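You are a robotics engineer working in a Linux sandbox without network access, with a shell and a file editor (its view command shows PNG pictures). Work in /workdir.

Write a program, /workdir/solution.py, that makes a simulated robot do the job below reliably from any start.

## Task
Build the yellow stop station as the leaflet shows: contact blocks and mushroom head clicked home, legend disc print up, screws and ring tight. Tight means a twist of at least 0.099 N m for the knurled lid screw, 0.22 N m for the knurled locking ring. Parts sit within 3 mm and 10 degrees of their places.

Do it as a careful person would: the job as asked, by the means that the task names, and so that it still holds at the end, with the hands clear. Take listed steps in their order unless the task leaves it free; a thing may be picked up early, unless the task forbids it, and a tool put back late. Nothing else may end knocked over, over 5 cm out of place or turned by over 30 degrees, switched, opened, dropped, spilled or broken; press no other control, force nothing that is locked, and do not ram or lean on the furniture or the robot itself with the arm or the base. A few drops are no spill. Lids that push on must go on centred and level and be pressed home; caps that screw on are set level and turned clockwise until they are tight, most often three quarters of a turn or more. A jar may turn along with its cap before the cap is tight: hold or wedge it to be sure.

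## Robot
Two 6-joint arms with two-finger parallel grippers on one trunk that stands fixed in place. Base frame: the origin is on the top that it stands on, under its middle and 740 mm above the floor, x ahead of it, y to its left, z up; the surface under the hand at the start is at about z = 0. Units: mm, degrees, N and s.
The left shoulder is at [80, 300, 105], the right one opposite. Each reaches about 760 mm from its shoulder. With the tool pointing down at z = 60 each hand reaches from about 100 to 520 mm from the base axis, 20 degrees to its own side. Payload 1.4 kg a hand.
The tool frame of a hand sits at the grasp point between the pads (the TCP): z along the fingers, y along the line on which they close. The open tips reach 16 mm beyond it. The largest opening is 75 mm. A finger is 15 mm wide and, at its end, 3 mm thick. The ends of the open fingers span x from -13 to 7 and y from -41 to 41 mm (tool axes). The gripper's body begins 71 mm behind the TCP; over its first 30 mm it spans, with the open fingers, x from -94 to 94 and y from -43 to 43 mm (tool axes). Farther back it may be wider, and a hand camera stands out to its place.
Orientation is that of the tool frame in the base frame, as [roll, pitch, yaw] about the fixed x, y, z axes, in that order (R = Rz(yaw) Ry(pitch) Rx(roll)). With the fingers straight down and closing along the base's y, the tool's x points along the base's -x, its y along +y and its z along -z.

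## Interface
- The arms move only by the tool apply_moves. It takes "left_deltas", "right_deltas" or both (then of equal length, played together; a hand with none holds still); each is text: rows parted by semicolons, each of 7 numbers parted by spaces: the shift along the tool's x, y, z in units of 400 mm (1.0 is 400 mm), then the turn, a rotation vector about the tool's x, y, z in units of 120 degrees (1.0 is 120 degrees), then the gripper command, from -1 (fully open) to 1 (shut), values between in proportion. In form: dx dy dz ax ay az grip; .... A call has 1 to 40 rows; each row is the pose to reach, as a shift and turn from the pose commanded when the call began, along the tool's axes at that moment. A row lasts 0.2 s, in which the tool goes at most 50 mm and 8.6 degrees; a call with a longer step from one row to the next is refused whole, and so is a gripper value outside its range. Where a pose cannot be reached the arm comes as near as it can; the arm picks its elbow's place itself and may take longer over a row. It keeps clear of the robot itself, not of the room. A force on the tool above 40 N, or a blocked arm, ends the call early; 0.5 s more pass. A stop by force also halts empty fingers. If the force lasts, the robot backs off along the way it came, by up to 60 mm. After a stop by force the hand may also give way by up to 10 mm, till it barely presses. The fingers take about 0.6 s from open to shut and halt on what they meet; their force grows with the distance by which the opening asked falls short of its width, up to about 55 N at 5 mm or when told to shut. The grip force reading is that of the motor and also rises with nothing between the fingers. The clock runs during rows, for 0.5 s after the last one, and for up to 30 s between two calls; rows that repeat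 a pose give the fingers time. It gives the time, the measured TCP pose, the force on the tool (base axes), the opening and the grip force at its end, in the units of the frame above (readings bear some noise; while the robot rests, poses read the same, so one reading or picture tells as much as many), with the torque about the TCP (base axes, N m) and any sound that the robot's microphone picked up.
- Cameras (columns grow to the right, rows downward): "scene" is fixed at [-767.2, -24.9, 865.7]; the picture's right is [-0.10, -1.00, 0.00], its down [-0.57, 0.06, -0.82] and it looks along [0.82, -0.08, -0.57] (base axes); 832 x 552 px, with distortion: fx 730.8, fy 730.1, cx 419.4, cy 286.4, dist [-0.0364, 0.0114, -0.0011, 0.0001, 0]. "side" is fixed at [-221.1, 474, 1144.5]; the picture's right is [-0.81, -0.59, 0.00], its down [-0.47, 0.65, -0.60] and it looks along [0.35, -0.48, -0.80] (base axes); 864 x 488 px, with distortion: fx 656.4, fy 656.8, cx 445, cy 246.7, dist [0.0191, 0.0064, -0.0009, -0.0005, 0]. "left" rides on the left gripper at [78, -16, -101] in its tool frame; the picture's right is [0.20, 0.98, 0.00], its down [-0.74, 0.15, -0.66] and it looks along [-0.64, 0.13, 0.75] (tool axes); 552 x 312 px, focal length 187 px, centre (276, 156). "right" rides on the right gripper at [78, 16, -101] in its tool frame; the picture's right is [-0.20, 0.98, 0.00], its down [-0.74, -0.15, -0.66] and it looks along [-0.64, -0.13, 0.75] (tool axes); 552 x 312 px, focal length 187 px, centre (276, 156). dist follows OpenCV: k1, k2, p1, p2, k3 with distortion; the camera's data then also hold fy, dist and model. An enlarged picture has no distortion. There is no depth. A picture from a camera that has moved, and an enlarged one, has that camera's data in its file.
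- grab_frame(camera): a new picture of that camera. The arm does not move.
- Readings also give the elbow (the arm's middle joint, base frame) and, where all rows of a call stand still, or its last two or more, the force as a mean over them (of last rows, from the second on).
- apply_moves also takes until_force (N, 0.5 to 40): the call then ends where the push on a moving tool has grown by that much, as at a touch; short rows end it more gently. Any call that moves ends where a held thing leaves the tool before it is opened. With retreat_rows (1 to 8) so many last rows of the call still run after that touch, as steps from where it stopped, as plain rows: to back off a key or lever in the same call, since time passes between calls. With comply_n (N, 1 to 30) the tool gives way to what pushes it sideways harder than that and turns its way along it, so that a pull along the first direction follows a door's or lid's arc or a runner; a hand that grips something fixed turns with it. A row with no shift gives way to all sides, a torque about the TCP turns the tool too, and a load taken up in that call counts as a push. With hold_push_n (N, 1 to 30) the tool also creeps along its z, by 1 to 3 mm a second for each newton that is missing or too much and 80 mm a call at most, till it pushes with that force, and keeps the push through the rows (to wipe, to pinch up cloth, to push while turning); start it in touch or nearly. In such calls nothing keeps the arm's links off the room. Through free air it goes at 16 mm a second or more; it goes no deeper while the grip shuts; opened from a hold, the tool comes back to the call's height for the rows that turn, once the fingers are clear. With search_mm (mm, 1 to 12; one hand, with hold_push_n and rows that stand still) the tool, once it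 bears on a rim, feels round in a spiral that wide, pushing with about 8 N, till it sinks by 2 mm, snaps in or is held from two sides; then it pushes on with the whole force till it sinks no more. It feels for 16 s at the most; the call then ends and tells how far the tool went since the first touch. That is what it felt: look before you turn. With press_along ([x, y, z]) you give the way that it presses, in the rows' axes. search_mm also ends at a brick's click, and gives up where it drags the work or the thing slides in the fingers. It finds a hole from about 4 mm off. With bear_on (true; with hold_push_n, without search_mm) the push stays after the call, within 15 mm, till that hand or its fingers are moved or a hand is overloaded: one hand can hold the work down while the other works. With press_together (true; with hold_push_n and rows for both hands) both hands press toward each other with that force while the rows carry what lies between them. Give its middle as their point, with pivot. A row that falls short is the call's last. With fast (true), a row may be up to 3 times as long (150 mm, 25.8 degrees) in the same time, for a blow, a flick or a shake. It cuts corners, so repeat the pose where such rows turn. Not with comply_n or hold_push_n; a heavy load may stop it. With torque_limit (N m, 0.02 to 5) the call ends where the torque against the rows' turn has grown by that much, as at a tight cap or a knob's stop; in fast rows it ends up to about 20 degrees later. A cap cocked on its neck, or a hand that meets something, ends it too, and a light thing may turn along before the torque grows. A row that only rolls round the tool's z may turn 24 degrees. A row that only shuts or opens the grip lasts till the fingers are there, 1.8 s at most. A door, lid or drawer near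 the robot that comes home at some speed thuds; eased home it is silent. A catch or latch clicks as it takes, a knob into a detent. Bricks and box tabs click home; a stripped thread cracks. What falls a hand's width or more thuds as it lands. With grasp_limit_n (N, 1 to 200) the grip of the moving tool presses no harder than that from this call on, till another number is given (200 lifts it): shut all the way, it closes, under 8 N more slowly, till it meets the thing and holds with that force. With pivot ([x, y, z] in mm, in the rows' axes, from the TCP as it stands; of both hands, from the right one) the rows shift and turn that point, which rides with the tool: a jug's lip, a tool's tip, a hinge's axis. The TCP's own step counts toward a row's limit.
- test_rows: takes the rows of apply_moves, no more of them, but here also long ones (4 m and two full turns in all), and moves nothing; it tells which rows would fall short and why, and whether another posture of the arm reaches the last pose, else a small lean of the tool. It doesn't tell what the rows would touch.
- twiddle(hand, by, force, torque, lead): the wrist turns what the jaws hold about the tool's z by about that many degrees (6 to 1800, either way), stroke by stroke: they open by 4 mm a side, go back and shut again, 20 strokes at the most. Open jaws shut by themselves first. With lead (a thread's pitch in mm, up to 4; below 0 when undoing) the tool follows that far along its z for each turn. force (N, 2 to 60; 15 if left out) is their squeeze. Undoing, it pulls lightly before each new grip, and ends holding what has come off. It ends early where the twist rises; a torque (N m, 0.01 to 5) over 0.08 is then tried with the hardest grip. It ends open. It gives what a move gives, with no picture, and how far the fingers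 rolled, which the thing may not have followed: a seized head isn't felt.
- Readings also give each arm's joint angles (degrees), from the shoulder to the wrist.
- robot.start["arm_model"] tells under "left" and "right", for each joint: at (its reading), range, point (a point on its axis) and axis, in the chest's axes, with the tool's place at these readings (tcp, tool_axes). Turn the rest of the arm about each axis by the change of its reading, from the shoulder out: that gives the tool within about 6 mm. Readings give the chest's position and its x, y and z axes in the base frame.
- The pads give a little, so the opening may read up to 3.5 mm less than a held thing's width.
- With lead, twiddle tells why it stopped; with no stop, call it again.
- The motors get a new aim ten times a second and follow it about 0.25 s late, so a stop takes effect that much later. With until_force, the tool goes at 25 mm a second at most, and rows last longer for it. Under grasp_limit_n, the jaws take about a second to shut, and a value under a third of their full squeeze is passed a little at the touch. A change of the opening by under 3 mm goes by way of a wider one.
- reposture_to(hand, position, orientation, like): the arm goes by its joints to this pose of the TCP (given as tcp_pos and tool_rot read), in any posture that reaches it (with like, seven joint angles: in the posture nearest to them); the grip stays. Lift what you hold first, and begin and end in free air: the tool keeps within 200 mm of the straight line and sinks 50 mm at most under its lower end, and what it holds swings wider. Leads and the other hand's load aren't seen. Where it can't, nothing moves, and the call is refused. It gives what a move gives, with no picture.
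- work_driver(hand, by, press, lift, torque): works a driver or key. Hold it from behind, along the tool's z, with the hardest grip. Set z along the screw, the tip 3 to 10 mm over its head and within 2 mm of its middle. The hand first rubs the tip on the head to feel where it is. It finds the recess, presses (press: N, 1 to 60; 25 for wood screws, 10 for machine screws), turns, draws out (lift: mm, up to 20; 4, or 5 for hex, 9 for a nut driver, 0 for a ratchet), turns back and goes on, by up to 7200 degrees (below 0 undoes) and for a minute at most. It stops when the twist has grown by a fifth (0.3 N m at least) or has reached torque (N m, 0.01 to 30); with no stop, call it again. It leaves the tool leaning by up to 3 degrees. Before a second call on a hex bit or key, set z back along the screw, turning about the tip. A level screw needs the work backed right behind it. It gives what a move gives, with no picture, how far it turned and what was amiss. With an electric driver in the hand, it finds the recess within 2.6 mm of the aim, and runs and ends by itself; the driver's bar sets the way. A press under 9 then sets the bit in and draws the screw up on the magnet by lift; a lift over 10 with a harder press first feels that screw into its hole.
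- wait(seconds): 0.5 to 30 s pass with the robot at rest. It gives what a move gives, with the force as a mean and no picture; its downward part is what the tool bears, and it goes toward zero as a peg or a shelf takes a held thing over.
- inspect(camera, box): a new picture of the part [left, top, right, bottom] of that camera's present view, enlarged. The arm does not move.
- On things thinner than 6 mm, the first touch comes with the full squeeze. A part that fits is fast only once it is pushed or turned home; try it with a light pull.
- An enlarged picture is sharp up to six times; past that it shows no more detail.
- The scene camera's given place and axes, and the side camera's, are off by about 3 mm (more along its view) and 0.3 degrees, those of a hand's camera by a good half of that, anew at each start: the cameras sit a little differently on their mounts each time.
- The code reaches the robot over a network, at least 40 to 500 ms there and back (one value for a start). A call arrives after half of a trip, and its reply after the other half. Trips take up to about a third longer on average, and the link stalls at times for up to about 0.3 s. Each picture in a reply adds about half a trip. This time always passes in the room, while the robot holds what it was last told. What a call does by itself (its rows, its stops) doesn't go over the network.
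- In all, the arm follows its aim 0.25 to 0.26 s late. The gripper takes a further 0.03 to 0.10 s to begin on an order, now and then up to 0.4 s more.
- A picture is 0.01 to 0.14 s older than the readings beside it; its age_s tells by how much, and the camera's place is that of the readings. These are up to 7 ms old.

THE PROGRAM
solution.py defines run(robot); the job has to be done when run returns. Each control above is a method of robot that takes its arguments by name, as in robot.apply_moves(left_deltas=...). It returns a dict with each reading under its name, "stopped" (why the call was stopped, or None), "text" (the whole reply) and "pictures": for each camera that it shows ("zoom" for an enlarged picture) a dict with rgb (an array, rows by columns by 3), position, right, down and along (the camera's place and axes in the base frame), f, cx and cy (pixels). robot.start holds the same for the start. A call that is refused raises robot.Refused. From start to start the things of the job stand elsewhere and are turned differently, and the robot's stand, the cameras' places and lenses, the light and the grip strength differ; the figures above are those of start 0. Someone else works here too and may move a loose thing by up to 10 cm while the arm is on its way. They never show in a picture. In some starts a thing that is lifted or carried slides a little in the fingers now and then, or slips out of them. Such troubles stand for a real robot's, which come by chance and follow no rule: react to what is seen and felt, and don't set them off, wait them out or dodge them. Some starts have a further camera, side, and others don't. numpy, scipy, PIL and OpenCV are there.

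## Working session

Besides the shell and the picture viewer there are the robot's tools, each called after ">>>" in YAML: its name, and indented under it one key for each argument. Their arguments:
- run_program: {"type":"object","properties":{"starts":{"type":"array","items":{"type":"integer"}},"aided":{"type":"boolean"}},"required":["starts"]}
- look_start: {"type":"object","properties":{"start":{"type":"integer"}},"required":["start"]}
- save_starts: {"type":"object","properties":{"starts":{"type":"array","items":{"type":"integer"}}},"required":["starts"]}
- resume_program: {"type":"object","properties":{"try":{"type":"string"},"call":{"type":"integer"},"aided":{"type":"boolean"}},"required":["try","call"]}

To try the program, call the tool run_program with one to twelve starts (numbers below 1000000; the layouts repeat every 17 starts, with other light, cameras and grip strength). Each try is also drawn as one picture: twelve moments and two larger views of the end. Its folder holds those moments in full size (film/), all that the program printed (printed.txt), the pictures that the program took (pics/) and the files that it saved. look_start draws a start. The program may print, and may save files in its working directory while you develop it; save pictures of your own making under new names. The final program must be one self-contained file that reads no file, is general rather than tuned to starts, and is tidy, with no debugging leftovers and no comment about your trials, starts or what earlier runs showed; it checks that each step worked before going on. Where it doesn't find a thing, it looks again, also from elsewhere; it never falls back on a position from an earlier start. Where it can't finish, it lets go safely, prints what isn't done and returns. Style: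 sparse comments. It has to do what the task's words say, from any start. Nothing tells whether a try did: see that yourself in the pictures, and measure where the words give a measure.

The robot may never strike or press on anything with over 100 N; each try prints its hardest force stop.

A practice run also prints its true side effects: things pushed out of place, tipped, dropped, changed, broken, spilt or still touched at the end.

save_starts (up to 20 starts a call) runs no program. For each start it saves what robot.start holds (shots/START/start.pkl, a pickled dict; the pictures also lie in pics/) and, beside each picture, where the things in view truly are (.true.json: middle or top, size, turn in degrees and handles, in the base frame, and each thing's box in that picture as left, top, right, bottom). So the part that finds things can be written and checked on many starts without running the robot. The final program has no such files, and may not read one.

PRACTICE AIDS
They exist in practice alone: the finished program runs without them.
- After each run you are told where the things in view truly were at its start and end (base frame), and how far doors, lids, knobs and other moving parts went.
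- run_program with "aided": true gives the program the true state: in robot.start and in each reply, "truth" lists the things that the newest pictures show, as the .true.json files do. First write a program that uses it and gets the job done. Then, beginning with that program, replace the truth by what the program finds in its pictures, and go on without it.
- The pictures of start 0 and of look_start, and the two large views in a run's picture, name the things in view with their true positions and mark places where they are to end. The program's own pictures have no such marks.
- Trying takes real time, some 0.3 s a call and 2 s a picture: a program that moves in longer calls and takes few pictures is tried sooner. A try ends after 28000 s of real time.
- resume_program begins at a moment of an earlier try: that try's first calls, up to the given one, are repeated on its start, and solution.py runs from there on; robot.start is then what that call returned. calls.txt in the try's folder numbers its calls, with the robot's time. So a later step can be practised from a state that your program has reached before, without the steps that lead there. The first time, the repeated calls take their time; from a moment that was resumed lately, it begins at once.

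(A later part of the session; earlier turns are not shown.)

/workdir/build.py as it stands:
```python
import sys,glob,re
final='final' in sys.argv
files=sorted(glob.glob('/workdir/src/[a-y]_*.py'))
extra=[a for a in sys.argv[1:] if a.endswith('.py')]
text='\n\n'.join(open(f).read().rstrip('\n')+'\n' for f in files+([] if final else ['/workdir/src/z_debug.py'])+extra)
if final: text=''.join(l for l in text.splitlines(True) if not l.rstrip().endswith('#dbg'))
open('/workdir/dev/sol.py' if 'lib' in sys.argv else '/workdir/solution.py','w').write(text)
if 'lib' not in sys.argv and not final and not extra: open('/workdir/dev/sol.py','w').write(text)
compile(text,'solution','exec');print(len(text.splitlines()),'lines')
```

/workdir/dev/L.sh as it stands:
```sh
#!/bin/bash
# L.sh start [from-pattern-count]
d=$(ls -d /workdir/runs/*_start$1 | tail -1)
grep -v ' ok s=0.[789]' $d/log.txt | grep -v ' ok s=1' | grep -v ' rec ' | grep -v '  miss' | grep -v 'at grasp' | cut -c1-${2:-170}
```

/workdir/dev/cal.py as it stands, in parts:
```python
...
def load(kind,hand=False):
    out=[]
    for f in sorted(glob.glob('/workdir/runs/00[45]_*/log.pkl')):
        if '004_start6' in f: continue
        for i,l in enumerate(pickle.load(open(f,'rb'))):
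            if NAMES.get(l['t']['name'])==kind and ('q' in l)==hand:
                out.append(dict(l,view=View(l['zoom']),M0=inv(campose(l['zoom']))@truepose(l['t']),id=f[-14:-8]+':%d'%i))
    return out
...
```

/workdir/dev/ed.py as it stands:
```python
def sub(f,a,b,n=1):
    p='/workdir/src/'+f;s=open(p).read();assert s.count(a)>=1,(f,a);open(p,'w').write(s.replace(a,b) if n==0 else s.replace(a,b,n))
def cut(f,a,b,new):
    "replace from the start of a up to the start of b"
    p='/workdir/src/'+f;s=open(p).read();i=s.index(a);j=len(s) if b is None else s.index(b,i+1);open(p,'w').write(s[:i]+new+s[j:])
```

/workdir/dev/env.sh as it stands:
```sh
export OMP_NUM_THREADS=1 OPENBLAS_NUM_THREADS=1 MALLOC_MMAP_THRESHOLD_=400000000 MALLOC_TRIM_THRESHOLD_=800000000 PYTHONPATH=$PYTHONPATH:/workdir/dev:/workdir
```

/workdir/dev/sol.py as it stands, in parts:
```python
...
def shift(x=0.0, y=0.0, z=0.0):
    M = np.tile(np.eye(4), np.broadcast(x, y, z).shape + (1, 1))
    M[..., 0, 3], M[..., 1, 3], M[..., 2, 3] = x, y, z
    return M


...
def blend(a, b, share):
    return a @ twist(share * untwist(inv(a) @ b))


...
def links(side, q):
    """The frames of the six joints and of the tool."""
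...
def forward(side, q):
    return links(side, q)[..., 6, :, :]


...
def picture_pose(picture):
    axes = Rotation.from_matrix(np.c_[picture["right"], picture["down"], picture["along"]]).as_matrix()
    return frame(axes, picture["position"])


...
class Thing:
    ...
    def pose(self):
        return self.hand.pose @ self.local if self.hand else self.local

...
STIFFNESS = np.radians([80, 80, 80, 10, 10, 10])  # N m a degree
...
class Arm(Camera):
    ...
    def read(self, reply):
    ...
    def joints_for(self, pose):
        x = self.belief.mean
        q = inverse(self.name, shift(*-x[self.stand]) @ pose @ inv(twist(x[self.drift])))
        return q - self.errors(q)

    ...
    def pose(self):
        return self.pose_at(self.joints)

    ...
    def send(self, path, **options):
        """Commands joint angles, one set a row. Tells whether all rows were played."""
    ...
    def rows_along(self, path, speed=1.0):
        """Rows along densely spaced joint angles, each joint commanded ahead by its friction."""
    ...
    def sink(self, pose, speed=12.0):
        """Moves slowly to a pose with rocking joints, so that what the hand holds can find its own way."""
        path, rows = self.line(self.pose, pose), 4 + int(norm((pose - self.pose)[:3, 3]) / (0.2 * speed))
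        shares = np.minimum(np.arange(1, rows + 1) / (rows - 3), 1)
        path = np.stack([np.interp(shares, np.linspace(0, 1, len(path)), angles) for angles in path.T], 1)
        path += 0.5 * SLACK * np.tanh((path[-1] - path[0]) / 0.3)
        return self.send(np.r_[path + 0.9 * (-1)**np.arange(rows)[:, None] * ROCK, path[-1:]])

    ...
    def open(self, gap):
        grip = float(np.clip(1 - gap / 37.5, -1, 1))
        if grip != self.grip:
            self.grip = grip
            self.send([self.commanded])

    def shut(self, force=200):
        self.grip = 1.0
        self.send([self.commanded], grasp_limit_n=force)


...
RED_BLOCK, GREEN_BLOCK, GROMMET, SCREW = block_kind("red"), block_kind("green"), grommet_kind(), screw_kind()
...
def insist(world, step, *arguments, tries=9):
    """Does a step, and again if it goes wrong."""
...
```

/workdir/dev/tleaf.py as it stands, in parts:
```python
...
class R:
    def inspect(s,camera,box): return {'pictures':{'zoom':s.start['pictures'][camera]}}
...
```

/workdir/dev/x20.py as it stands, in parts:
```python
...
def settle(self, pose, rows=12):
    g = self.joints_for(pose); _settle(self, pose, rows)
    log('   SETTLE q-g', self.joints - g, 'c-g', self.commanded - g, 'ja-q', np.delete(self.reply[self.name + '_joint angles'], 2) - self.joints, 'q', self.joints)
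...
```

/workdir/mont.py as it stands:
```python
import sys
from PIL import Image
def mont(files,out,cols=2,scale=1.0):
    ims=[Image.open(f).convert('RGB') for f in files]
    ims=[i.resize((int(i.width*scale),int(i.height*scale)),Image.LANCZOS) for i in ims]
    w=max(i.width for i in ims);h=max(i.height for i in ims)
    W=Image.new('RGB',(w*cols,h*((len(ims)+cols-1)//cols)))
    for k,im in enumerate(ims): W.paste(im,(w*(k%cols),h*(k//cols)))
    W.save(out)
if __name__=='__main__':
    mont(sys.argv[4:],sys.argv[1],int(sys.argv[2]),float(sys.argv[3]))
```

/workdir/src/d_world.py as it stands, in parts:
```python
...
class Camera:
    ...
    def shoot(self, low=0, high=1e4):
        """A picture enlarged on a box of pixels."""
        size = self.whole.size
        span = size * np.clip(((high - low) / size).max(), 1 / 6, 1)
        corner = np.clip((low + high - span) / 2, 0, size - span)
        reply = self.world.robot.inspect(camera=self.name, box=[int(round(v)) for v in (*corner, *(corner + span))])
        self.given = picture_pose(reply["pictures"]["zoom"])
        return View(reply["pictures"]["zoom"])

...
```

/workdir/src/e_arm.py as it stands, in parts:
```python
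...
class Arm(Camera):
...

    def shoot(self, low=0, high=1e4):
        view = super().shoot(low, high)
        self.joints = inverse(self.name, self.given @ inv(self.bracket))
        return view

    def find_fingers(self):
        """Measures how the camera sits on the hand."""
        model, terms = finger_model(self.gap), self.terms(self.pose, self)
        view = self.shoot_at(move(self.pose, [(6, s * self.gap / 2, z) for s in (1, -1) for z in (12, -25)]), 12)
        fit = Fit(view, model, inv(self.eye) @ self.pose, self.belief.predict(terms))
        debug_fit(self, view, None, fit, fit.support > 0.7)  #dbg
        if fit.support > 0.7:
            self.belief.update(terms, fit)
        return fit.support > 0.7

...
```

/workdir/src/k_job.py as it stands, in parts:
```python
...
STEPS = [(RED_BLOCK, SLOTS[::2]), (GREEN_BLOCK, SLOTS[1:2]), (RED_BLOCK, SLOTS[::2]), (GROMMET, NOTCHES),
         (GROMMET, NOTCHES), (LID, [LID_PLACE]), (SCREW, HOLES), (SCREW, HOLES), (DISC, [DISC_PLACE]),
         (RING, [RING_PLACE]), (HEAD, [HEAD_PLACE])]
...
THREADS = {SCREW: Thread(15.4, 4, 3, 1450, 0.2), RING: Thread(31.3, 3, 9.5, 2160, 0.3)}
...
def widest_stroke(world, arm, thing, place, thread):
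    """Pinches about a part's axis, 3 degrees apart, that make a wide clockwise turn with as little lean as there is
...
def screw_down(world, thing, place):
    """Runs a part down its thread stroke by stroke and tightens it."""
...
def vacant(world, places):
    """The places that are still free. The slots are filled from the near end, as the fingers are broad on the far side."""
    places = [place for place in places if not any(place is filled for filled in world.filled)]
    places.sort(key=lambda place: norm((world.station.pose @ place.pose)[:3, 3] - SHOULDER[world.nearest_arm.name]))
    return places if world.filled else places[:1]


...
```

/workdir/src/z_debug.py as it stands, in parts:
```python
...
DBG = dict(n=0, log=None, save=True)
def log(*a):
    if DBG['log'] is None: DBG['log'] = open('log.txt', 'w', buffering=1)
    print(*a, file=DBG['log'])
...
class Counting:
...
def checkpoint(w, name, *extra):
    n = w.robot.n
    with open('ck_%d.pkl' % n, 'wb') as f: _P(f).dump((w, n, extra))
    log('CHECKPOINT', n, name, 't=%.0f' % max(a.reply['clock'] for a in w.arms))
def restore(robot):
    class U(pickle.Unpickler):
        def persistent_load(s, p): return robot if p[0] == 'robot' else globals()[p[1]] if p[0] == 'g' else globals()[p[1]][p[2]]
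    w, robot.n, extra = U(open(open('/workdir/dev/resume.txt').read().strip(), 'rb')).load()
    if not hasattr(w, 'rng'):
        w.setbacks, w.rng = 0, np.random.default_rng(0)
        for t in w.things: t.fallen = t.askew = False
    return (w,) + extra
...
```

>>> resume_program:
  try: "024_start1029"
  call: 104

```text
start 1029: the program ran to its end; ended at 171 s after 27 calls; force stops 0; side effects: none; picture: runs/026_start1029/film.png
truly, at the start (base frame, mm): stop station base middle [305.0, 83.0, 24.0], turned 73.0 degrees; cable grommet middle [451.0, 148.0, 10.0], turned 71.0 degrees; cable grommet middle [204.0, 317.0, 10.0], turned -145.0 degrees; stop station lid middle [321.0, -208.0, 30.0], turned -87.0 degrees; legend disc middle [453.0, -119.0, 31.0], turned -85.0 degrees; contact block middle [204.0, 253.0, 22.0], turned 163.0 degrees; contact block middle [288.0, 380.0, 22.0], turned 149.0 degrees; contact block middle [186.0, -1.0, 22.0], turned -28.0 degrees; knurled lid screw middle [440.0, 106.0, 8.0], turned -76.0 degrees; knurled lid screw middle [155.0, -189.0, 8.0], turned -28.0 degrees; knurled locking ring middle [343.0, -96.0, 5.0], turned 64.0 degrees; mushroom head middle [176.0, 378.0, 11.0], turned 47.0 degrees; screw holder middle [448.0, -74.0, 18.0], turned -85.0 degrees; stop station leaflet middle [610.0, 84.0, 133.0], turned -89.0 degrees
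truly, at the end (base frame, mm): stop station base middle [305.0, 83.0, 24.0], turned 73.0 degrees; cable grommet middle [451.0, 148.0, 10.0], turned 71.0 degrees; cable grommet middle [204.0, 317.0, 10.0], turned -145.0 degrees; stop station lid middle [321.0, -208.0, 30.0], turned -87.0 degrees; legend disc middle [453.0, -119.0, 31.0], turned -85.0 degrees; contact block middle [204.0, 253.0, 22.0], turned 163.0 degrees; contact block middle [305.0, 83.0, 35.0], turned 72.0 degrees; contact block middle [310.0, 100.0, 35.0], turned -107.0 degrees; knurled lid screw middle [440.0, 106.0, 8.0], turned -76.0 degrees; knurled lid screw middle [155.0, -189.0, 8.0], turned -28.0 degrees; knurled locking ring middle [343.0, -96.0, 5.0], turned 64.0 degrees; mushroom head middle [176.0, 378.0, 11.0], turned 47.0 degrees; screw holder middle [448.0, -74.0, 18.0], turned -85.0 degrees; stop station leaflet middle [610.0, 84.0, 133.0], turned -89.0 degrees
```

```bash
cd /workdir; dev/L.sh 1029 220 | head -70
```

```text
  plan green block [288.16 382.76  -0.01] left total 4.1 direct lean 12 w 33.6 0.0 None tilt 0.00 up [ 0. -0.  1.] 
   SHOOT [ 0.12  0.03 -0.   -0.05 -0.05  0.14] [ 0.4   0.66  0.02 -0.07  0.03  0.02]
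   SETTLE q-g [-0.13  0.14 -0.21  0.29  0.03  0.08] c-g [-0.07  0.07 -0.11  0.14  0.02  0.04] ja-q [ -37.02   -0.03   -0.05   -0.01  -18.82 -101.84] q [ 18.52  -5.67 124.25  54.11  99.42  50.94]
   SHOOT [ 0.12 -0.01 -0.01 -0.03 -0.05  0.1 ] [ 0.37  0.65 -0.17 -0.1   0.01 -0.01]
  shut 32.8 33.6 58.4
   SHOOT [ 0.13  0.04  0.03 -0.13 -0.06  0.08] [ 0.36  0.81  0.19 -0.11  0.   -0.03]
  target 0 4.2
   SHOOT [ 0.23 -0.03  0.1  -0.1  -0.15  0.21] [ 1.68  0.8  -0.08 -0.13  0.12 -0.01]
   SETTLE q-g [-0.13  0.1  -0.12 -0.23 -0.14 -0.03] c-g [-0.07  0.05 -0.06 -0.11 -0.07 -0.01] ja-q [  84.01   -0.02    0.05   -0.01  -23.17 -135.02] q [-42.01  12.32  92.25  71.21 101.57  67.52]
   SHOOT [ 0.22 -0.09  0.14 -0.12 -0.12  0.18] [ 1.56  0.64 -0.21 -0.16  0.09 -0.03]
   SETTLE q-g [-0.08 -0.12  0.49 -0.28  0.04  0.09] c-g [-0.04 -0.06  0.24 -0.14  0.02  0.04] ja-q [  83.81    0.01   -0.15    0.08  -23.73 -135.59] q [-41.91  13.09 101.45  61.62 101.83  67.79]
   SHOOT [ 0.16  0.    0.04 -0.04 -0.15  0.16] [ 1.29  0.62 -0.12 -0.09  0.14  0.01]
   SETTLE q-g [-0.   -0.03  0.07 -0.14  0.1  -0.07] c-g [-0.   -0.01  0.04 -0.07  0.05 -0.04] ja-q [  83.57    0.05   -0.04    0.04  -23.97 -135.19] q [-41.77  13.15 101.04  61.76 101.97  67.59]
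   SHOOT [ 0.18  0.02  0.09 -0.1  -0.14  0.2 ] [ 1.44  0.63  0.18 -0.08  0.13  0.02]
  SOUND left 165.3 ['heard: snap']
  press 14 F [-1.15, -0.29, 11.89] z 57.8 ['heard: snap']
   SHOOT [ 0.2   0.02  0.07 -0.15 -0.22  0.12] [ 1.59  1.    0.02 -0.18  0.17 -0.05]
  lowered 0 [ 0.12  0.11  0.46  0.33 -0.1  -0.18] True
```

```bash
cd /workdir; . dev/env.sh; python3 - <<'EOF'
from ed import *
cut('e_arm.py','    def shoot(self, low=0','    def find_fingers','')
sub('d_world.py','''        self.given = picture_pose(reply["pictures"]["zoom"])
''','')
EOF
cat > dev/x21.py <<'EOF'
def run(robot):
    robot = Counting(robot); world = restore(robot)[0]
    log([k for k in robot.inspect(camera='right', box=[0,0,200,100])])
    kind, places = STEPS[len(world.filled)]
    log(kind.name)
    thing, place = insist(world, put_in, kind, vacant(world, places))
    checkpoint(world, 'placed', thing, place)
    insist(world, screw_down, thing, place, tries=1)
    checkpoint(world, 'tight', thing, place)
EOF
grep CHECK runs/024_start1021/log.txt; python3 build.py dev/x21.py; echo /workdir/runs/024_start1021/ck_333.pkl > dev/resume.txt; tail -30 runs/024_start1021/log.txt | cut -c1-160
```

```text
CHECKPOINT 101 survey t=86
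CHECKPOINT 126 DONE red block t=128
CHECKPOINT 153 DONE green block t=171
CHECKPOINT 178 DONE red block t=214
CHECKPOINT 212 DONE grommet t=269
CHECKPOINT 305 DONE grommet t=416
CHECKPOINT 333 DONE lid t=465
2131 lines
  shut 14.4 15.4 55.1
  fit138 right screw(held) ok s=0.91 z=1.8 len=109 [ 0.68  0.11 -0.98 -0.15 -1.43 -0.  ]
  target 1 6.5
  fit139 right base ok s=0.73 z=1.9 len=210 [ 1.88  0.41 -0.07 -0.04 -0.34 -0.18]
  fit140 right screw(held) ok s=0.93 z=0.5 len=100 [ 0.21 -0.02 -0.04  0.01 -0.07  0.  ]
  fit141 right base ok s=0.68 z=0.9 len=210 [ 0.28  0.06  0.17 -0.02 -0.1  -0.15]
  fit142 right screw(held) ok s=0.91 z=0.6 len=103 [ 0.31 -0.04 -0.06  0.06  0.4   0.  ]
  fit143 right base ok s=0.71 z=1.2 len=221 [-0.69  0.64  0.14  0.01 -0.05 -0.2 ]
  fit144 right screw(held) ok s=0.92 z=0.5 len=84 [ 0.17 -0.02 -0.03  0.07 -0.02  0.  ]
  miss [ 0.84 -0.39 37.75 -0.2   0.02  0.2 ]
  fit145 right base ok s=0.76 z=0.5 len=213 [ 0.08  0.15  0.03  0.02 -0.04 -0.06]
  fit146 right screw(held) ok s=0.91 z=0.4 len=100 [ 0.16 -0.03 -0.02 -0.02 -0.01  0.  ]
  miss [ 0.26  0.29 38.02 -0.11  0.03  0.13]
  fit147 right base ok s=0.68 z=0.7 len=234 [ 0.06  0.07  0.17  0.01 -0.03 -0.06]
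  fit148 right screw(held) ok s=0.91 z=0.3 len=70 [ 0.13 -0.01 -0.01  0.    0.    0.  ]
  lowered 27.6 [-0.47  0.09 27.3  -0.27  0.11 -0.05] False
  fit149 right base ok s=0.64 z=0.5 len=296 [ 0.14  0.14  0.01  0.02 -0.05 -0.  ]
  fit150 right screw(held) ok s=0.88 z=0.2 len=30 [ 0.09 -0.   -0.02 -0.01  0.02  0.  ]
  lowered 14 [-0.25 -0.16 14.62 -0.27  0.08 -0.02] False
  fit151 right base ok s=0.79 z=0.9 len=218 [ 0.69 -0.03 -0.12  0.02 -0.05  0.09]
    best_of screw [0.62 0.79 0.8  0.8  0.31 0.23 0.3  0.3  0.25 0.23 0.2  0.2  0.2  0.21 0.21]
  fit152 right screw ok s=0.80 z=3.0 len=41 [-0.25  0.39 -3.57  0.19  0.32  0.  ]
  height screw 0.80 [ 0.74  0.12  3.93  0.18 -0.33  0.  ]
  fit153 right base ok s=0.84 z=1.8 len=436 [-1.   -0.9   0.09 -0.19 -0.01  0.08]
TROUBLE the screw is not between the fingers t=577
  fit154 right base ok s=0.84 z=1.4 len=432 [ 0.57 -0.79  0.14 -0.15 -0.05  0.24]
TROUBLE the screw is not between the fingers t=591
  fit155 right base ok s=0.89 z=0.9 len=436 [ 0.29 -0.51 -0.02 -0.09 -0.01  0.16]
TROUBLE the screw is not between the fingers t=605
END 6 t=616 cpu 111 rss 198
```

>>> resume_program:
  try: "024_start1021"
  call: 333

```text
start 1021: the program ran to its end; ended at 678 s after 117 calls; force stops 0; side effects: none; picture: runs/027_start1021/film.png
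truly, at the start (base frame, mm): stop station base middle [392.0, -185.0, 24.0], turned -45.0 degrees; cable grommet middle [581.0, -196.0, 10.0], turned 150.0 degrees; cable grommet middle [208.0, -38.0, 10.0], turned 84.0 degrees; stop station lid middle [525.0, -410.0, 30.0], turned -124.0 degrees; legend disc middle [599.0, -309.0, 31.0], turned -46.0 degrees; contact block middle [513.0, -127.0, 22.0], turned -154.0 degrees; contact block middle [324.0, -86.0, 22.0], turned -11.0 degrees; contact block middle [281.0, -386.0, 22.0], turned -140.0 degrees; knurled lid screw middle [604.0, -508.0, 8.0], turned 141.0 degrees; knurled lid screw middle [442.0, -325.0, 8.0], turned -145.0 degrees; knurled locking ring middle [234.0, -251.0, 5.0], turned -129.0 degrees; mushroom head middle [138.0, -163.0, 11.0], turned 139.0 degrees; screw holder middle [568.0, -277.0, 18.0], turned -46.0 degrees; stop station leaflet middle [546.0, 38.0, 133.0], turned -45.0 degrees
truly, at the end (base frame, mm): stop station base middle [392.0, -185.0, 24.0], turned -46.0 degrees; cable grommet middle [371.0, -165.0, 33.0], turned 134.0 degrees; cable grommet middle [417.0, -211.0, 32.0], turned -46.0 degrees; stop station lid middle [392.0, -186.0, 73.0], turned -46.0 degrees; legend disc middle [599.0, -309.0, 31.0], turned -46.0 degrees; contact block middle [382.0, -175.0, 37.0], turned 135.0 degrees; contact block middle [392.0, -185.0, 35.0], turned -45.0 degrees; contact block middle [404.0, -198.0, 35.0], turned 135.0 degrees; knurled lid screw middle [604.0, -508.0, 8.0], turned 141.0 degrees; knurled lid screw middle [431.0, -187.0, 67.0], turned 60.0 degrees; knurled locking ring middle [234.0, -251.0, 5.0], turned -129.0 degrees; mushroom head middle [138.0, -163.0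, 11.0], turned 139.0 degrees; screw holder middle [568.0, -277.0, 18.0], turned -46.0 degrees; stop station leaflet middle [546.0, 38.0, 133.0], turned -45.0 degrees
```

```bash
cd /workdir; dev/L.sh 1021 260 | head -70; cat $(ls -d runs/*1021 | tail -1)/printed.txt
```

```text
['stopped', 'text', '2.76 times; it has an f, cx and cy of its own', 'pictures']
screw
  plan screw [ 434.21 -314.66    7.7 ] right total 13.3 via table lean 12 w 15.4 0.0 None tilt -0.00 up [-1.  0. -0.] 
  shut 14.7 15.4 54.7
  target table [ 326.6  -349.72    7.7 ] up [-1.  0.  0.] 12.6 rest 12.1
  plan screw [ 324.99 -350.37    7.65] right total 6.8 direct lean -35 w 15.4 0.0 None tilt 0.00 up [-1.  0.  0.] 
  shut 14.8 15.4 54.9
  target 1 5.2
  fit017 right base ok LOOSE s=0.81 z=0.4 len=218 [-0.53  0.28 -0.1  -0.04 -0.21 -0.12]
  lowered 27.6 [-0.26 -0.44 26.49 -0.18 -0.08 -0.07] False
  lowered 14 [-0.47 -0.59 15.45 -0.29 -0.03 -0.1 ] False
    best_of screw [0.53 0.81 0.82 0.85 0.26 0.3  0.28 0.3  0.21 0.21 0.2  0.2  0.18 0.19 0.19]
  height screw 0.81 [ 0.2  -0.33  3.61 -0.05  0.15 -0.03]
CHECKPOINT 385 placed t=564
  strokes [(6, 80, 71.0), (12, 66, 48.0), (18, 62, 35.0), (24, 60, 24.0), (30, 58, 13.0)]
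  stroke 237 True 15.0 [0.02, 0.07, 0.04] t=584
  stroke 474 True 14.6 [0.09, -0.26, 0.06] t=596
  stroke 711 True 14.7 [-0.09, 0.13, 0.06] t=607
  stroke 948 True 14.7 [0.0, -0.3, 0.05] t=619
  stroke 1185 True 14.5 [0.07, -0.26, 0.06] t=632
  stroke 1422 True 15.0 [-0.02, -0.03, 0.09] t=643
  STOP right 651.4 stopped in row 4 (right hand): the torque grew by the amount asked; the commanded pose is now the measured one [] [2.2, 1.1, 1.9]
  stroke 1455 False 14.8 [-0.05, -0.08, -0.07] t=651
  wring [0.14 0.15 0.1  0.09 0.2  0.16 0.22 0.18 0.24 0.18 0.21 0.18 0.22 0.16 0.22 0.33] z 93.3
    best_of screw [0.8  0.79 0.8  0.81 0.23 0.28 0.25 0.29 0.13 0.09 0.09 0.06 0.05 0.05 0.07]
  height screw 0.80 [-0.07  0.37  0.41  0.7   0.38 -0.01]
CHECKPOINT 450 tight t=678
```

```bash
cd /workdir; . dev/env.sh; cat > dev/x22.py <<'EOF'
def run(robot):
    robot = Counting(robot); world, thing, place = restore(robot)
    thread = THREADS[thing.kind]; arm = world.nearest_arm
    def joints(poses, up=0.0):
        return arm.joints_for(shift(z=up) @ world.station.pose @ poses)
    (tools, entry), gap = widest_stroke(world, arm, thing, place, thread), thread.width + 9
    fine = np.array([blend(a, b, share) for a, b in zip(tools, tools[1:]) for share in (0, 0.5)])
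    arm.sink(world.station.pose @ tools[entry], 20)
    arm.send(arm.rows_along(joints(tools[np.linspace(entry, 25, abs(25 - entry) + 1, dtype=int)], 1), 3.4), fast=True)
    arm.settle(world.station.pose @ tools[25], 6)
    lead = arm.lead(arm.pose[:3, 3], 8); arm.shut(); path = joints(fine)
    arm.send(path[50] + np.outer([0.3, 0.7, 1], lead))
    for ks in (range(49, 0, -1), range(1, 62)):
        felt = []
        for k in ks:
            arm.send([path[k] + lead]); T = np.array(arm.reply[arm.name + "_ft_torque"]); F = np.array(arm.reply[arm.name + "_contact_force"])
            W = links(arm.name, arm.joints)[5]; tcp = forward(arm.name, arm.joints)[:3, 3]
            roll = (T + np.cross(tcp - W[:3, 3], F) / 1000) @ W[:3, 0]
            felt.append((k * 1.5, T[2], -roll, (arm.commanded - arm.joints)[5] * STIFFNESS[5]))
        for row in np.array(felt).T: log(row)
    arm.open(gap)
EOF
python3 build.py dev/x22.py; echo /workdir/runs/027_start1021/ck_450.pkl > dev/resume.txt; awk '/CHECKPOINT 212/,/CHECKPOINT 333/' runs/024_start1021/log.txt | grep -v "ok s=0.[789]" | cut -c1-150
```

```text
2143 lines
CHECKPOINT 212 DONE grommet t=269
  plan grommet [ 654.17 -224.1     0.01] right total 9.6 direct lean 50 w 21 0.0 None tilt 0.00
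    rec right grommet [ 654.17 -224.1     9.41] merit 0.97 [ 652.38 -220.65    0.21]
  fit080 right grommet ok LOOSE s=0.85 z=0.7 len=136 [ 1.2   0.13 -0.16 -0.04  0.03 -0.1 ]
  at grasp [-0.34  0.12  0.6 ]
  shut 19.7 21 55.3
  target 0 8.0
  miss [ 0.99 -0.35 22.71 -0.1  -0.06 -0.02]
  miss [ 1.09  0.76 22.55  0.12 -0.22  0.11]
  miss [ 1.7   0.11 24.18 -0.22 -0.05  0.14]
  miss [ 1.19  0.08 22.06  0.02 -0.18  0.45]
  SOUND right 319.7 ['heard: pop']
  fit095 right grommet(held) ok s=0.66 z=0.4 len=117 [ 0.13 -0.02  0.    0.01 -0.07  0.04]
  lowered 11.5 [-2.91 -0.43 15.18 -0.66  0.86 -0.22] False
  fit097 right grommet(held) ok s=0.64 z=0.6 len=115 [ 0.13 -0.01 -0.01  0.02 -0.14  0.07]
  lowered 11.5 [-2.69  0.71 11.76 -0.25  0.68 -0.3 ] False
    best_of grommet [0.44 0.51 0.47 0.47 0.35 0.14 0.2  0.28 0.38]
  fit099 right grommet ok s=0.51 z=3.4 len=142 [-0.46  2.29  1.91 -0.46  0.63  0.04]
  height grommet 0.51 [-0.45  2.29  4.41 -0.46  0.63  0.04]
TROUBLE the grommet has not dropped into its place t=328
    rec right grommet [ 504. -198.   10.] merit 0.00 
    rec right grommet [ 543. -222.   10.] merit 0.00 
    rec right grommet [ 678. -336.   10.] merit 0.00 
    rec scene grommet [ 519. -216.   10.] merit 0.00 
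    rec scene grommet [ 117. -165.   10.] merit 0.00 
    rec scene grommet [102.   9.  10.] merit 0.00 
    rec side grommet [ 168. -174.   10.] merit 0.00 
    rec side grommet [ 549. -453.   10.] merit 0.00 
    rec side grommet [ 570. -420.   10.] merit 0.00 
  plan grommet [ 367.33 -161.38   27.8 ] right total 18.8 via table lean 22 w 21 0.0 (0, 3) tilt 0.01
    rec right grommet [ 367.23 -161.38   37.2 ] merit 0.00 
  at grasp [ 0.72 -0.31  2.75]
  at grasp [1.69 0.85 2.93]
  at grasp [2.49 0.25 1.76]
  shut 19.7 21 54.5
  target table [ 312. -260.    0.] 10.1 rest 9.8
    rec right grommet [ 312.07 -259.06    9.4 ] merit 0.86 [ 313.02 -259.6     0.34]
  plan grommet [ 312.65 -259.38    0.04] right total 4.4 direct lean 12 w 21 0.0 None tilt 0.00
    rec right grommet [ 312.65 -259.38    9.44] merit 0.93 [ 312.59 -260.29    0.28]
  at grasp [0.07 0.03 1.03]
  shut 19.9 21 55.0
  target 0 4.3
  miss [ 0.11  2.23 21.05  0.26 -0.26  0.05]
  miss [ 0.02  0.41 22.1   0.02 -0.08 -0.22]
  lowered 11.5 [-0.    0.09 11.77 -0.23 -0.02 -0.22] False
    best_of grommet [0.96 0.97 0.95 0.42 0.42 0.44 0.4  0.32 0.32]
  height grommet 0.97 [0.83 0.04 2.02 0.25 0.89 0.07]
CHECKPOINT 305 DONE grommet t=416
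  plan lid [ 522.75 -407.42   -0.18] right total 4.1 direct lean 22 w 20.6 0.0 None tilt -0.00
    rec right lid [ 522.77 -407.39   29.57] merit 0.93 [ 522.2  -407.23   -0.9 ]
  at grasp [-0.   -0.96 -1.56]
  at grasp [-0.14 -1.06 -1.37]
  at grasp [-0.02  0.55 -1.87]
  shut 20.6 20.6 54.9
  target 0 4.0
  miss [ 0.03 -0.02  9.98 -0.16  0.07  0.32]
  press 15 F [2.83, 0.15, 15.26] z 92.8 []
  lowered 0 [ 0.28  0.68 -0.49 -0.02 -0.19 -0.22] False
CHECKPOINT 333 DONE lid t=465
```

>>> resume_program:
  try: "027_start1021"
  call: 450

```text
start 1021: the program ran to its end; ended at 779 s after 116 calls; force stops 0; side effects: sb lid is still touched; picture: runs/028_start1021/film.png
truly, at the start (base frame, mm): stop station base middle [392.0, -185.0, 24.0], turned -45.0 degrees; cable grommet middle [581.0, -196.0, 10.0], turned 150.0 degrees; cable grommet middle [208.0, -38.0, 10.0], turned 84.0 degrees; stop station lid middle [525.0, -410.0, 30.0], turned -124.0 degrees; legend disc middle [599.0, -309.0, 31.0], turned -46.0 degrees; contact block middle [513.0, -127.0, 22.0], turned -154.0 degrees; contact block middle [324.0, -86.0, 22.0], turned -11.0 degrees; contact block middle [281.0, -386.0, 22.0], turned -140.0 degrees; knurled lid screw middle [604.0, -508.0, 8.0], turned 141.0 degrees; knurled lid screw middle [442.0, -325.0, 8.0], turned -145.0 degrees; knurled locking ring middle [234.0, -251.0, 5.0], turned -129.0 degrees; mushroom head middle [138.0, -163.0, 11.0], turned 139.0 degrees; screw holder middle [568.0, -277.0, 18.0], turned -46.0 degrees; stop station leaflet middle [546.0, 38.0, 133.0], turned -45.0 degrees
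truly, at the end (base frame, mm): stop station base middle [392.0, -186.0, 24.0], turned -46.0 degrees; cable grommet middle [371.0, -165.0, 33.0], turned 134.0 degrees; cable grommet middle [417.0, -211.0, 32.0], turned -46.0 degrees; stop station lid middle [393.0, -186.0, 73.0], turned -46.0 degrees; legend disc middle [599.0, -309.0, 31.0], turned -46.0 degrees; knurled lid screw middle [604.0, -508.0, 8.0], turned 141.0 degrees; knurled lid screw middle [431.0, -187.0, 67.0], turned 47.0 degrees; knurled locking ring middle [234.0, -251.0, 5.0], turned -129.0 degrees; mushroom head middle [138.0, -163.0, 11.0], turned 139.0 degrees; screw holder middle [568.0, -277.0, 18.0], turned -46.0 degrees; stop station leaflet middle [546.0, 38.0, 133.0], turned -45.0 degrees
```

```bash
cd /workdir; dev/L.sh 1021 260 | head -70; cat $(ls -d runs/*1021 | tail -1)/printed.txt
```

```text
  strokes [(6, 80, 71.0), (12, 64, 46.0), (18, 61, 34.0), (24, 60, 24.0), (30, 58, 13.0)]
[73.5 72.  70.5 69.  67.5 66.  64.5 63.  61.5 60.  58.5 57.  55.5 54.  52.5 51.  49.5 48.  46.5 45.  43.5 42.  40.5 39.  37.5 36.  34.5 33.  31.5 30.  28.5 27.  25.5 24.  22.5 21.  19.5 18.  16.5 15.  13.5 12.  10.5
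  9.   7.5  6.   4.5  3.   1.5]
[-0.12 -0.22 -0.28 -0.25 -0.2  -0.29 -0.21 -0.24 -0.23 -0.19 -0.24 -0.17 -0.21 -0.15 -0.14 -0.1  -0.09 -0.12 -0.14 -0.11 -0.08 -0.09 -0.07 -0.08 -0.08 -0.07 -0.08 -0.1  -0.09 -0.06 -0.04 -0.04 -0.06 -0.03 -0.06 -0.07
 -0.07 -0.06 -0.04 -0.02 -0.07 -0.05 -0.08 -0.05 -0.03 -0.09 -0.06 -0.07 -0.06]
[-0.09 -0.17 -0.25 -0.21 -0.16 -0.31 -0.17 -0.32 -0.07 -0.21 -0.41 -0.3  -0.43 -0.08 -0.15 -0.15 -0.04 -0.04  0.02  0.08  0.1  -0.02  0.04  0.01 -0.06  0.04 -0.07 -0.03 -0.06  0.04  0.11  0.12  0.14  0.06  0.08 -0.15
 -0.19  0.06  0.06  0.11  0.1  -0.06  0.16  0.08  0.15  0.05  0.07 -0.05  0.08]
[-1.39 -1.55 -1.57 -1.51 -1.55 -1.48 -1.48 -1.52 -1.47 -1.46 -1.46 -1.44 -1.41 -1.43 -1.41 -1.41 -1.42 -1.4  -1.34 -1.37 -1.34 -1.38 -1.39 -1.34 -1.31 -1.33 -1.32 -1.37 -1.29 -1.36 -1.31 -1.31 -1.3  -1.25 -1.32 -1.31
 -1.29 -1.36 -1.3  -1.35 -1.28 -1.35 -1.3  -1.25 -1.33 -1.28 -1.37 -1.32 -1.31]
[ 1.5  3.   4.5  6.   7.5  9.  10.5 12.  13.5 15.  16.5 18.  19.5 21.  22.5 24.  25.5 27.  28.5 30.  31.5 33.  34.5 36.  37.5 39.  40.5 42.  43.5 45.  46.5 48.  49.5 51.  52.5 54.  55.5 57.  58.5 60.  61.5 63.  64.5
 66.  67.5 69.  70.5 72.  73.5 75.  76.5 78.  79.5 81.  82.5 84.  85.5 87.  88.5 90.  91.5]
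[-0.01  0.04  0.06  0.07  0.03  0.07  0.11  0.05  0.05  0.08  0.09  0.04  0.05  0.08  0.05  0.07  0.06  0.08  0.08  0.09  0.08  0.11  0.1   0.11  0.09  0.08  0.1   0.1   0.08  0.11  0.07  0.07  0.08  0.08  0.09  0.08
  0.13  0.07  0.14  0.11  0.08  0.12  0.11  0.15  0.12  0.14  0.11  0.14  0.09  0.13  0.09  0.12  0.14  0.1   0.16  0.1   0.16  0.13  0.17  0.1   0.11]
[ 0.1   0.02  0.09  0.1  -0.22  0.03  0.11 -0.1  -0.1  -0.09 -0.09 -0.15 -0.12 -0.14 -0.01 -0.08 -0.1   0.04  0.09  0.04  0.09  0.17  0.06  0.09 -0.07  0.07 -0.05 -0.02  0.03 -0.1  -0.11  0.06  0.01 -0.06 -0.01 -0.01
 -0.01 -0.06  0.04  0.01  0.02  0.05  0.08  0.09  0.06  0.21  0.03  0.09  0.03  0.13  0.07  0.07  0.08  0.    0.18  0.04  0.05  0.02  0.15  0.07  0.09]
[-1.31 -1.11 -1.05 -1.07 -1.05 -1.   -1.05 -1.03 -1.01 -1.05 -1.01 -1.03 -1.   -1.03 -1.   -1.02 -1.   -1.03 -0.99 -1.02 -1.   -0.97 -0.96 -0.97 -0.96 -0.99 -0.95 -0.91 -1.02 -0.93 -0.92 -0.99 -0.92 -0.96 -0.95 -0.9
 -0.87 -0.88 -0.93 -0.9  -0.89 -0.91 -0.92 -0.87 -0.86 -0.9  -0.86 -0.87 -0.86 -0.88 -0.89 -0.89 -0.88 -0.88 -0.87 -0.89 -0.86 -0.85 -0.89 -0.81 -0.85]
```

```bash
cd /workdir; . dev/env.sh; python3 build.py lib; cat > /tmp/t.py <<'EOF'
exec(open('/workdir/dev/sol.py').read())
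import sys
class R: start=None; Refused=Exception
for f in sys.argv[1:]:
    open('/workdir/dev/resume.txt','w').write(f)
    w=restore(Counting(R()))[0]
    for a in w.arms: print(f[-12:],a.name,a.commanded-a.joints,a.joints)
EOF
python3 /tmp/t.py runs/027_start1021/ck_385.pkl runs/027_start1021/ck_450.pkl runs/024_start1021/ck_333.pkl; tail -8 runs/027_start1021/calls.txt; head -3 runs/028_start1021/calls.txt; sed -n 449,458p runs/028_start1021/calls.txt; python3 mont.py /tmp/m.png 3 1 $(for i in 096 099 112 113 114 115 116 117 118; do echo runs/024_start1021/fits/$i.jpg; done); grep -n "fit11[0-9]" runs/024_start1021/log.txt | cut -c1-100
```

```text
2120 lines
1/ck_385.pkl right [ 0.27 -0.49  0.39  0.87  0.36  0.25] [ 16.62 -14.13 127.07  17.34  90.55  -0.89]
1/ck_385.pkl left [ 0.36  0.27 -0.6   0.42  0.44  0.45] [ -0.07 -26.54 118.97  65.97  90.07  -0.06]
1/ck_450.pkl right [-0.01  0.63 -0.53  0.5   0.01  0.04] [15.27 35.9  57.17 84.47 88.9  -2.22]
1/ck_450.pkl left [ 0.36  0.27 -0.6   0.42  0.44  0.45] [ -0.07 -26.54 118.97  65.97  90.07  -0.06]
1/ck_333.pkl right [-0.31 -0.59 -0.55  0.59 -0.28 -0.49] [ 15.2    9.51  90.44  65.64  78.5  -30.24]
1/ck_333.pkl left [ 0.36  0.27 -0.6   0.42  0.44  0.45] [ -0.07 -26.54 118.97  65.97  90.07  -0.06]
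443 670.0 s apply_moves
444 670.8 s apply_moves
445 671.7 s apply_moves
446 672.7 s apply_moves
447 674.0 s apply_moves
448 676.2 s apply_moves
449 677.7 s apply_moves
450 677.8 s inspect
1 0.3 s inspect
2 0.7 s inspect
3 1.7 s inspect
449 676.9 s apply_moves
450 677.0 s inspect
451 680.8 s apply_moves
452 682.4 s apply_moves
453 684.4 s apply_moves
454 685.4 s apply_moves
455 686.7 s apply_moves
456 687.5 s apply_moves
457 688.3 s apply_moves
458 689.1 s apply_moves
260:  fit110 right base ok s=0.85 z=1.2 len=542 [-0.51  0.41 -0.12  0.01 -0.05 -0.08]
261:  fit111 right grommet(held) ok s=0.83 z=0.2 len=87 [ 0.01 -0.01  0.   -0.02 -0.04  0.01]
262:  fit112 right base ok s=0.83 z=0.7 len=563 [ 0.19 -0.02 -0.18 -0.   -0.06  0.03]
263:  fit113 right grommet(held) ok s=0.80 z=0.6 len=86 [ 0.12 -0.02  0.08 -0.   -0.18  0.02]
265:  fit114 right base ok s=0.85 z=0.5 len=561 [-0.11  0.11 -0.09  0.01 -0.04 -0.01]
266:  fit115 right grommet(held) ok s=0.84 z=0.6 len=86 [ 0.11 -0.02  0.07 -0.04 -0.17  0.02]
268:  fit116 right base ok s=0.82 z=1.0 len=461 [ 0.38 -0.39 -0.1  -0.01 -0.06  0.08]
269:  fit117 right grommet(held) ok s=0.90 z=0.4 len=78 [ 0.05  0.01  0.04 -0.01 -0.1  -0.03]
271:  fit118 right base ok s=0.81 z=0.6 len=694 [-0.16  0.26 -0.    0.01 -0.06 -0.02]
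273:  fit119 right grommet ok s=0.97 z=1.3 len=124 [ 0.82  0.03 -0.48  0.25  0.89  0.07]
```

View /tmp/m.png

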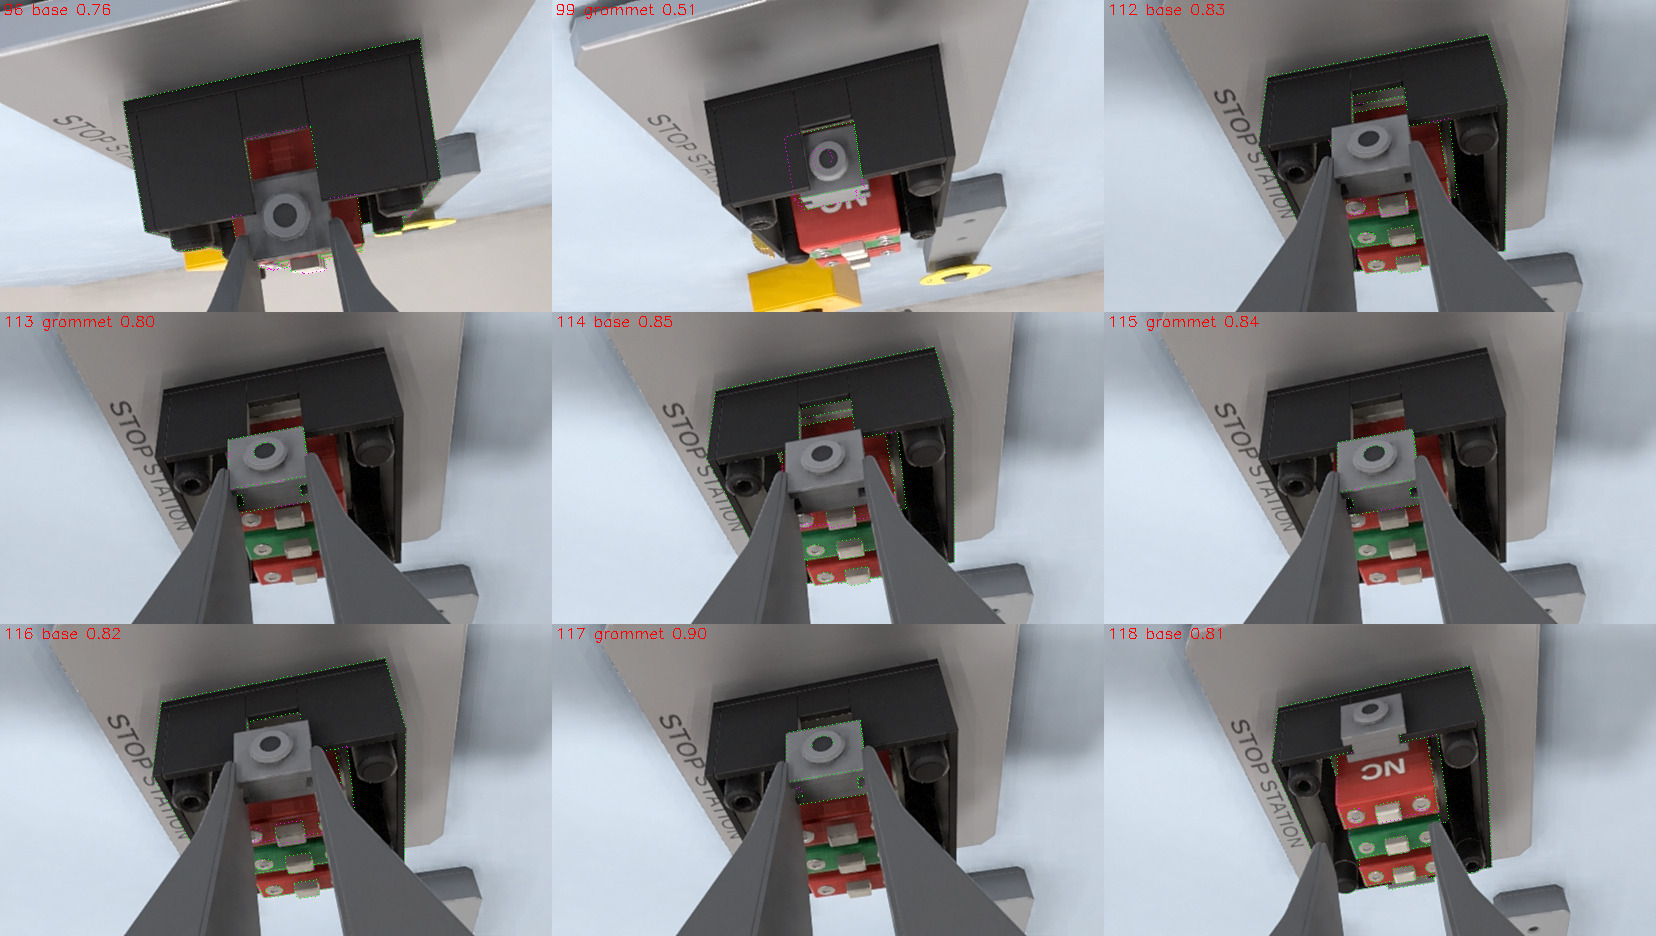

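```bash
cd /workdir; . dev/env.sh; cat > dev/x22.py <<'EOF'
def yaw_of(robot, arm, name):
    r = robot.inspect(camera=arm.name, box=[0, 0, 552, 312]); T = r['truth']
    T = T if isinstance(T, list) else T.get('things', T)
    if not DBG.get('once'): DBG['once'] = 1; log(str(T)[:1500])
    t = max((t for t in T if name in t['name']), key=lambda t: t.get('centre', t.get('middle'))[2]); return t.get('yaw', t.get('turn'))
_wring = wring
def wring(arm, path, twist):
    name = 'screw' if arm.gap < 30 else 'ring'
    log('yaw before', yaw_of(arm.world.robot, arm, 'lid screw' if name == 'screw' else name)); r = _wring(arm, path, twist); log('yaw after', yaw_of(arm.world.robot, arm, 'lid screw' if name == 'screw' else name)); return r
def run(robot):
    robot = Counting(robot); world, thing, place = restore(robot)
    thread = THREADS[thing.kind]; arm = world.nearest_arm; name = 'lid screw' if thing.kind is SCREW else 'ring'
    screw_down(world, thing, place)
    def joints(poses, up=0.0):
        return arm.joints_for(shift(z=up) @ world.station.pose @ poses)
    (tools, entry), gap = widest_stroke(world, arm, thing, place, thread), thread.width + 9
    arm.sink(world.station.pose @ tools[entry], 20)
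    arm.send(arm.rows_along(joints(tools[np.linspace(entry, 25, abs(25 - entry) + 1, dtype=int)], 1), 3.4), fast=True)
    arm.settle(world.station.pose @ tools[25], 6)
    lead = arm.lead(arm.pose[:3, 3], 8); arm.shut(); path = joints(tools)
    arm.send(path[25] + np.outer([0.3, 0.7, 1], lead))
    for ks in (range(24, 4, -1), range(6, 33)):
        felt = []
        for k in ks:
            arm.send([path[k] + lead]); T = np.array(arm.reply[arm.name + "_ft_torque"])
            felt.append((k * 3, yaw_of(robot, arm, name), T[2], (arm.commanded - arm.joints)[5] * STIFFNESS[5], arm.gap))
        for row in np.array(felt).T: log(row)
    arm.open(gap)
EOF
python3 build.py dev/x22.py; echo /workdir/runs/027_start1021/ck_385.pkl > dev/resume.txt; python3 -c "
import json;print(str(json.load(open('/workdir/shots/1/pics/000_right.true.json')))[:700])"
```

```text
2150 lines
{'time_s': 0.0, 'things': [{'name': 'stop station base', 'centre': [392.0, -185.0, 24.0], 'size': [140.0, 120.0, 48.0], 'yaw': -45.0, 'tilt': 0, 'foot_top_z': [0.0, 48.0], 'box': [292, 0, 479, 121]}, {'name': 'cable grommet', 'centre': [581.0, -196.0, 10.0], 'size': [15.0, 21.0, 20.0], 'yaw': 150.0, 'tilt': 0, 'foot_top_z': [0.0, 20.0]}, {'name': 'cable grommet', 'centre': [208.0, -38.0, 10.0], 'size': [15.0, 21.0, 20.0], 'yaw': 84.0, 'tilt': 0, 'foot_top_z': [0.0, 20.0]}, {'name': 'stop station lid', 'centre': [525.0, -410.0, 30.0], 'size': [74.0, 72.0, 60.0], 'yaw': -124.0, 'tilt': 0, 'foot_top_z': [0.0, 60.0], 'box': [202, 146, 254, 196]}, {'name': 'legend disc', 'centre': [599.0, -309.0,
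```

>>> resume_program:
  try: "027_start1021"
  call: 385
  aided: true

```text
start 1021: the program ran to its end; ended at 733 s after 162 calls; force stops 0; side effects: sb lid is still touched; picture: runs/029_start1021/film.png
truly, at the start (base frame, mm): stop station base middle [392.0, -185.0, 24.0], turned -45.0 degrees; cable grommet middle [581.0, -196.0, 10.0], turned 150.0 degrees; cable grommet middle [208.0, -38.0, 10.0], turned 84.0 degrees; stop station lid middle [525.0, -410.0, 30.0], turned -124.0 degrees; legend disc middle [599.0, -309.0, 31.0], turned -46.0 degrees; contact block middle [513.0, -127.0, 22.0], turned -154.0 degrees; contact block middle [324.0, -86.0, 22.0], turned -11.0 degrees; contact block middle [281.0, -386.0, 22.0], turned -140.0 degrees; knurled lid screw middle [604.0, -508.0, 8.0], turned 141.0 degrees; knurled lid screw middle [442.0, -325.0, 8.0], turned -145.0 degrees; knurled locking ring middle [234.0, -251.0, 5.0], turned -129.0 degrees; mushroom head middle [138.0, -163.0, 11.0], turned 139.0 degrees; screw holder middle [568.0, -277.0, 18.0], turned -46.0 degrees; stop station leaflet middle [546.0, 38.0, 133.0], turned -45.0 degrees
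truly, at the end (base frame, mm): stop station base middle [392.0, -186.0, 24.0], turned -46.0 degrees; cable grommet middle [371.0, -165.0, 33.0], turned 134.0 degrees; cable grommet middle [417.0, -211.0, 32.0], turned -46.0 degrees; stop station lid middle [392.0, -185.0, 73.0], turned -45.0 degrees; legend disc middle [599.0, -309.0, 31.0], turned -46.0 degrees; knurled lid screw middle [604.0, -508.0, 8.0], turned 141.0 degrees; knurled lid screw middle [431.0, -187.0, 67.0], turned 54.0 degrees; knurled locking ring middle [234.0, -251.0, 5.0], turned -129.0 degrees; mushroom head middle [138.0, -163.0, 11.0], turned 139.0 degrees; screw holder middle [568.0, -277.0, 18.0], turned -46.0 degrees; stop station leaflet middle [546.0, 38.0, 133.0], turned -45.0 degrees
```

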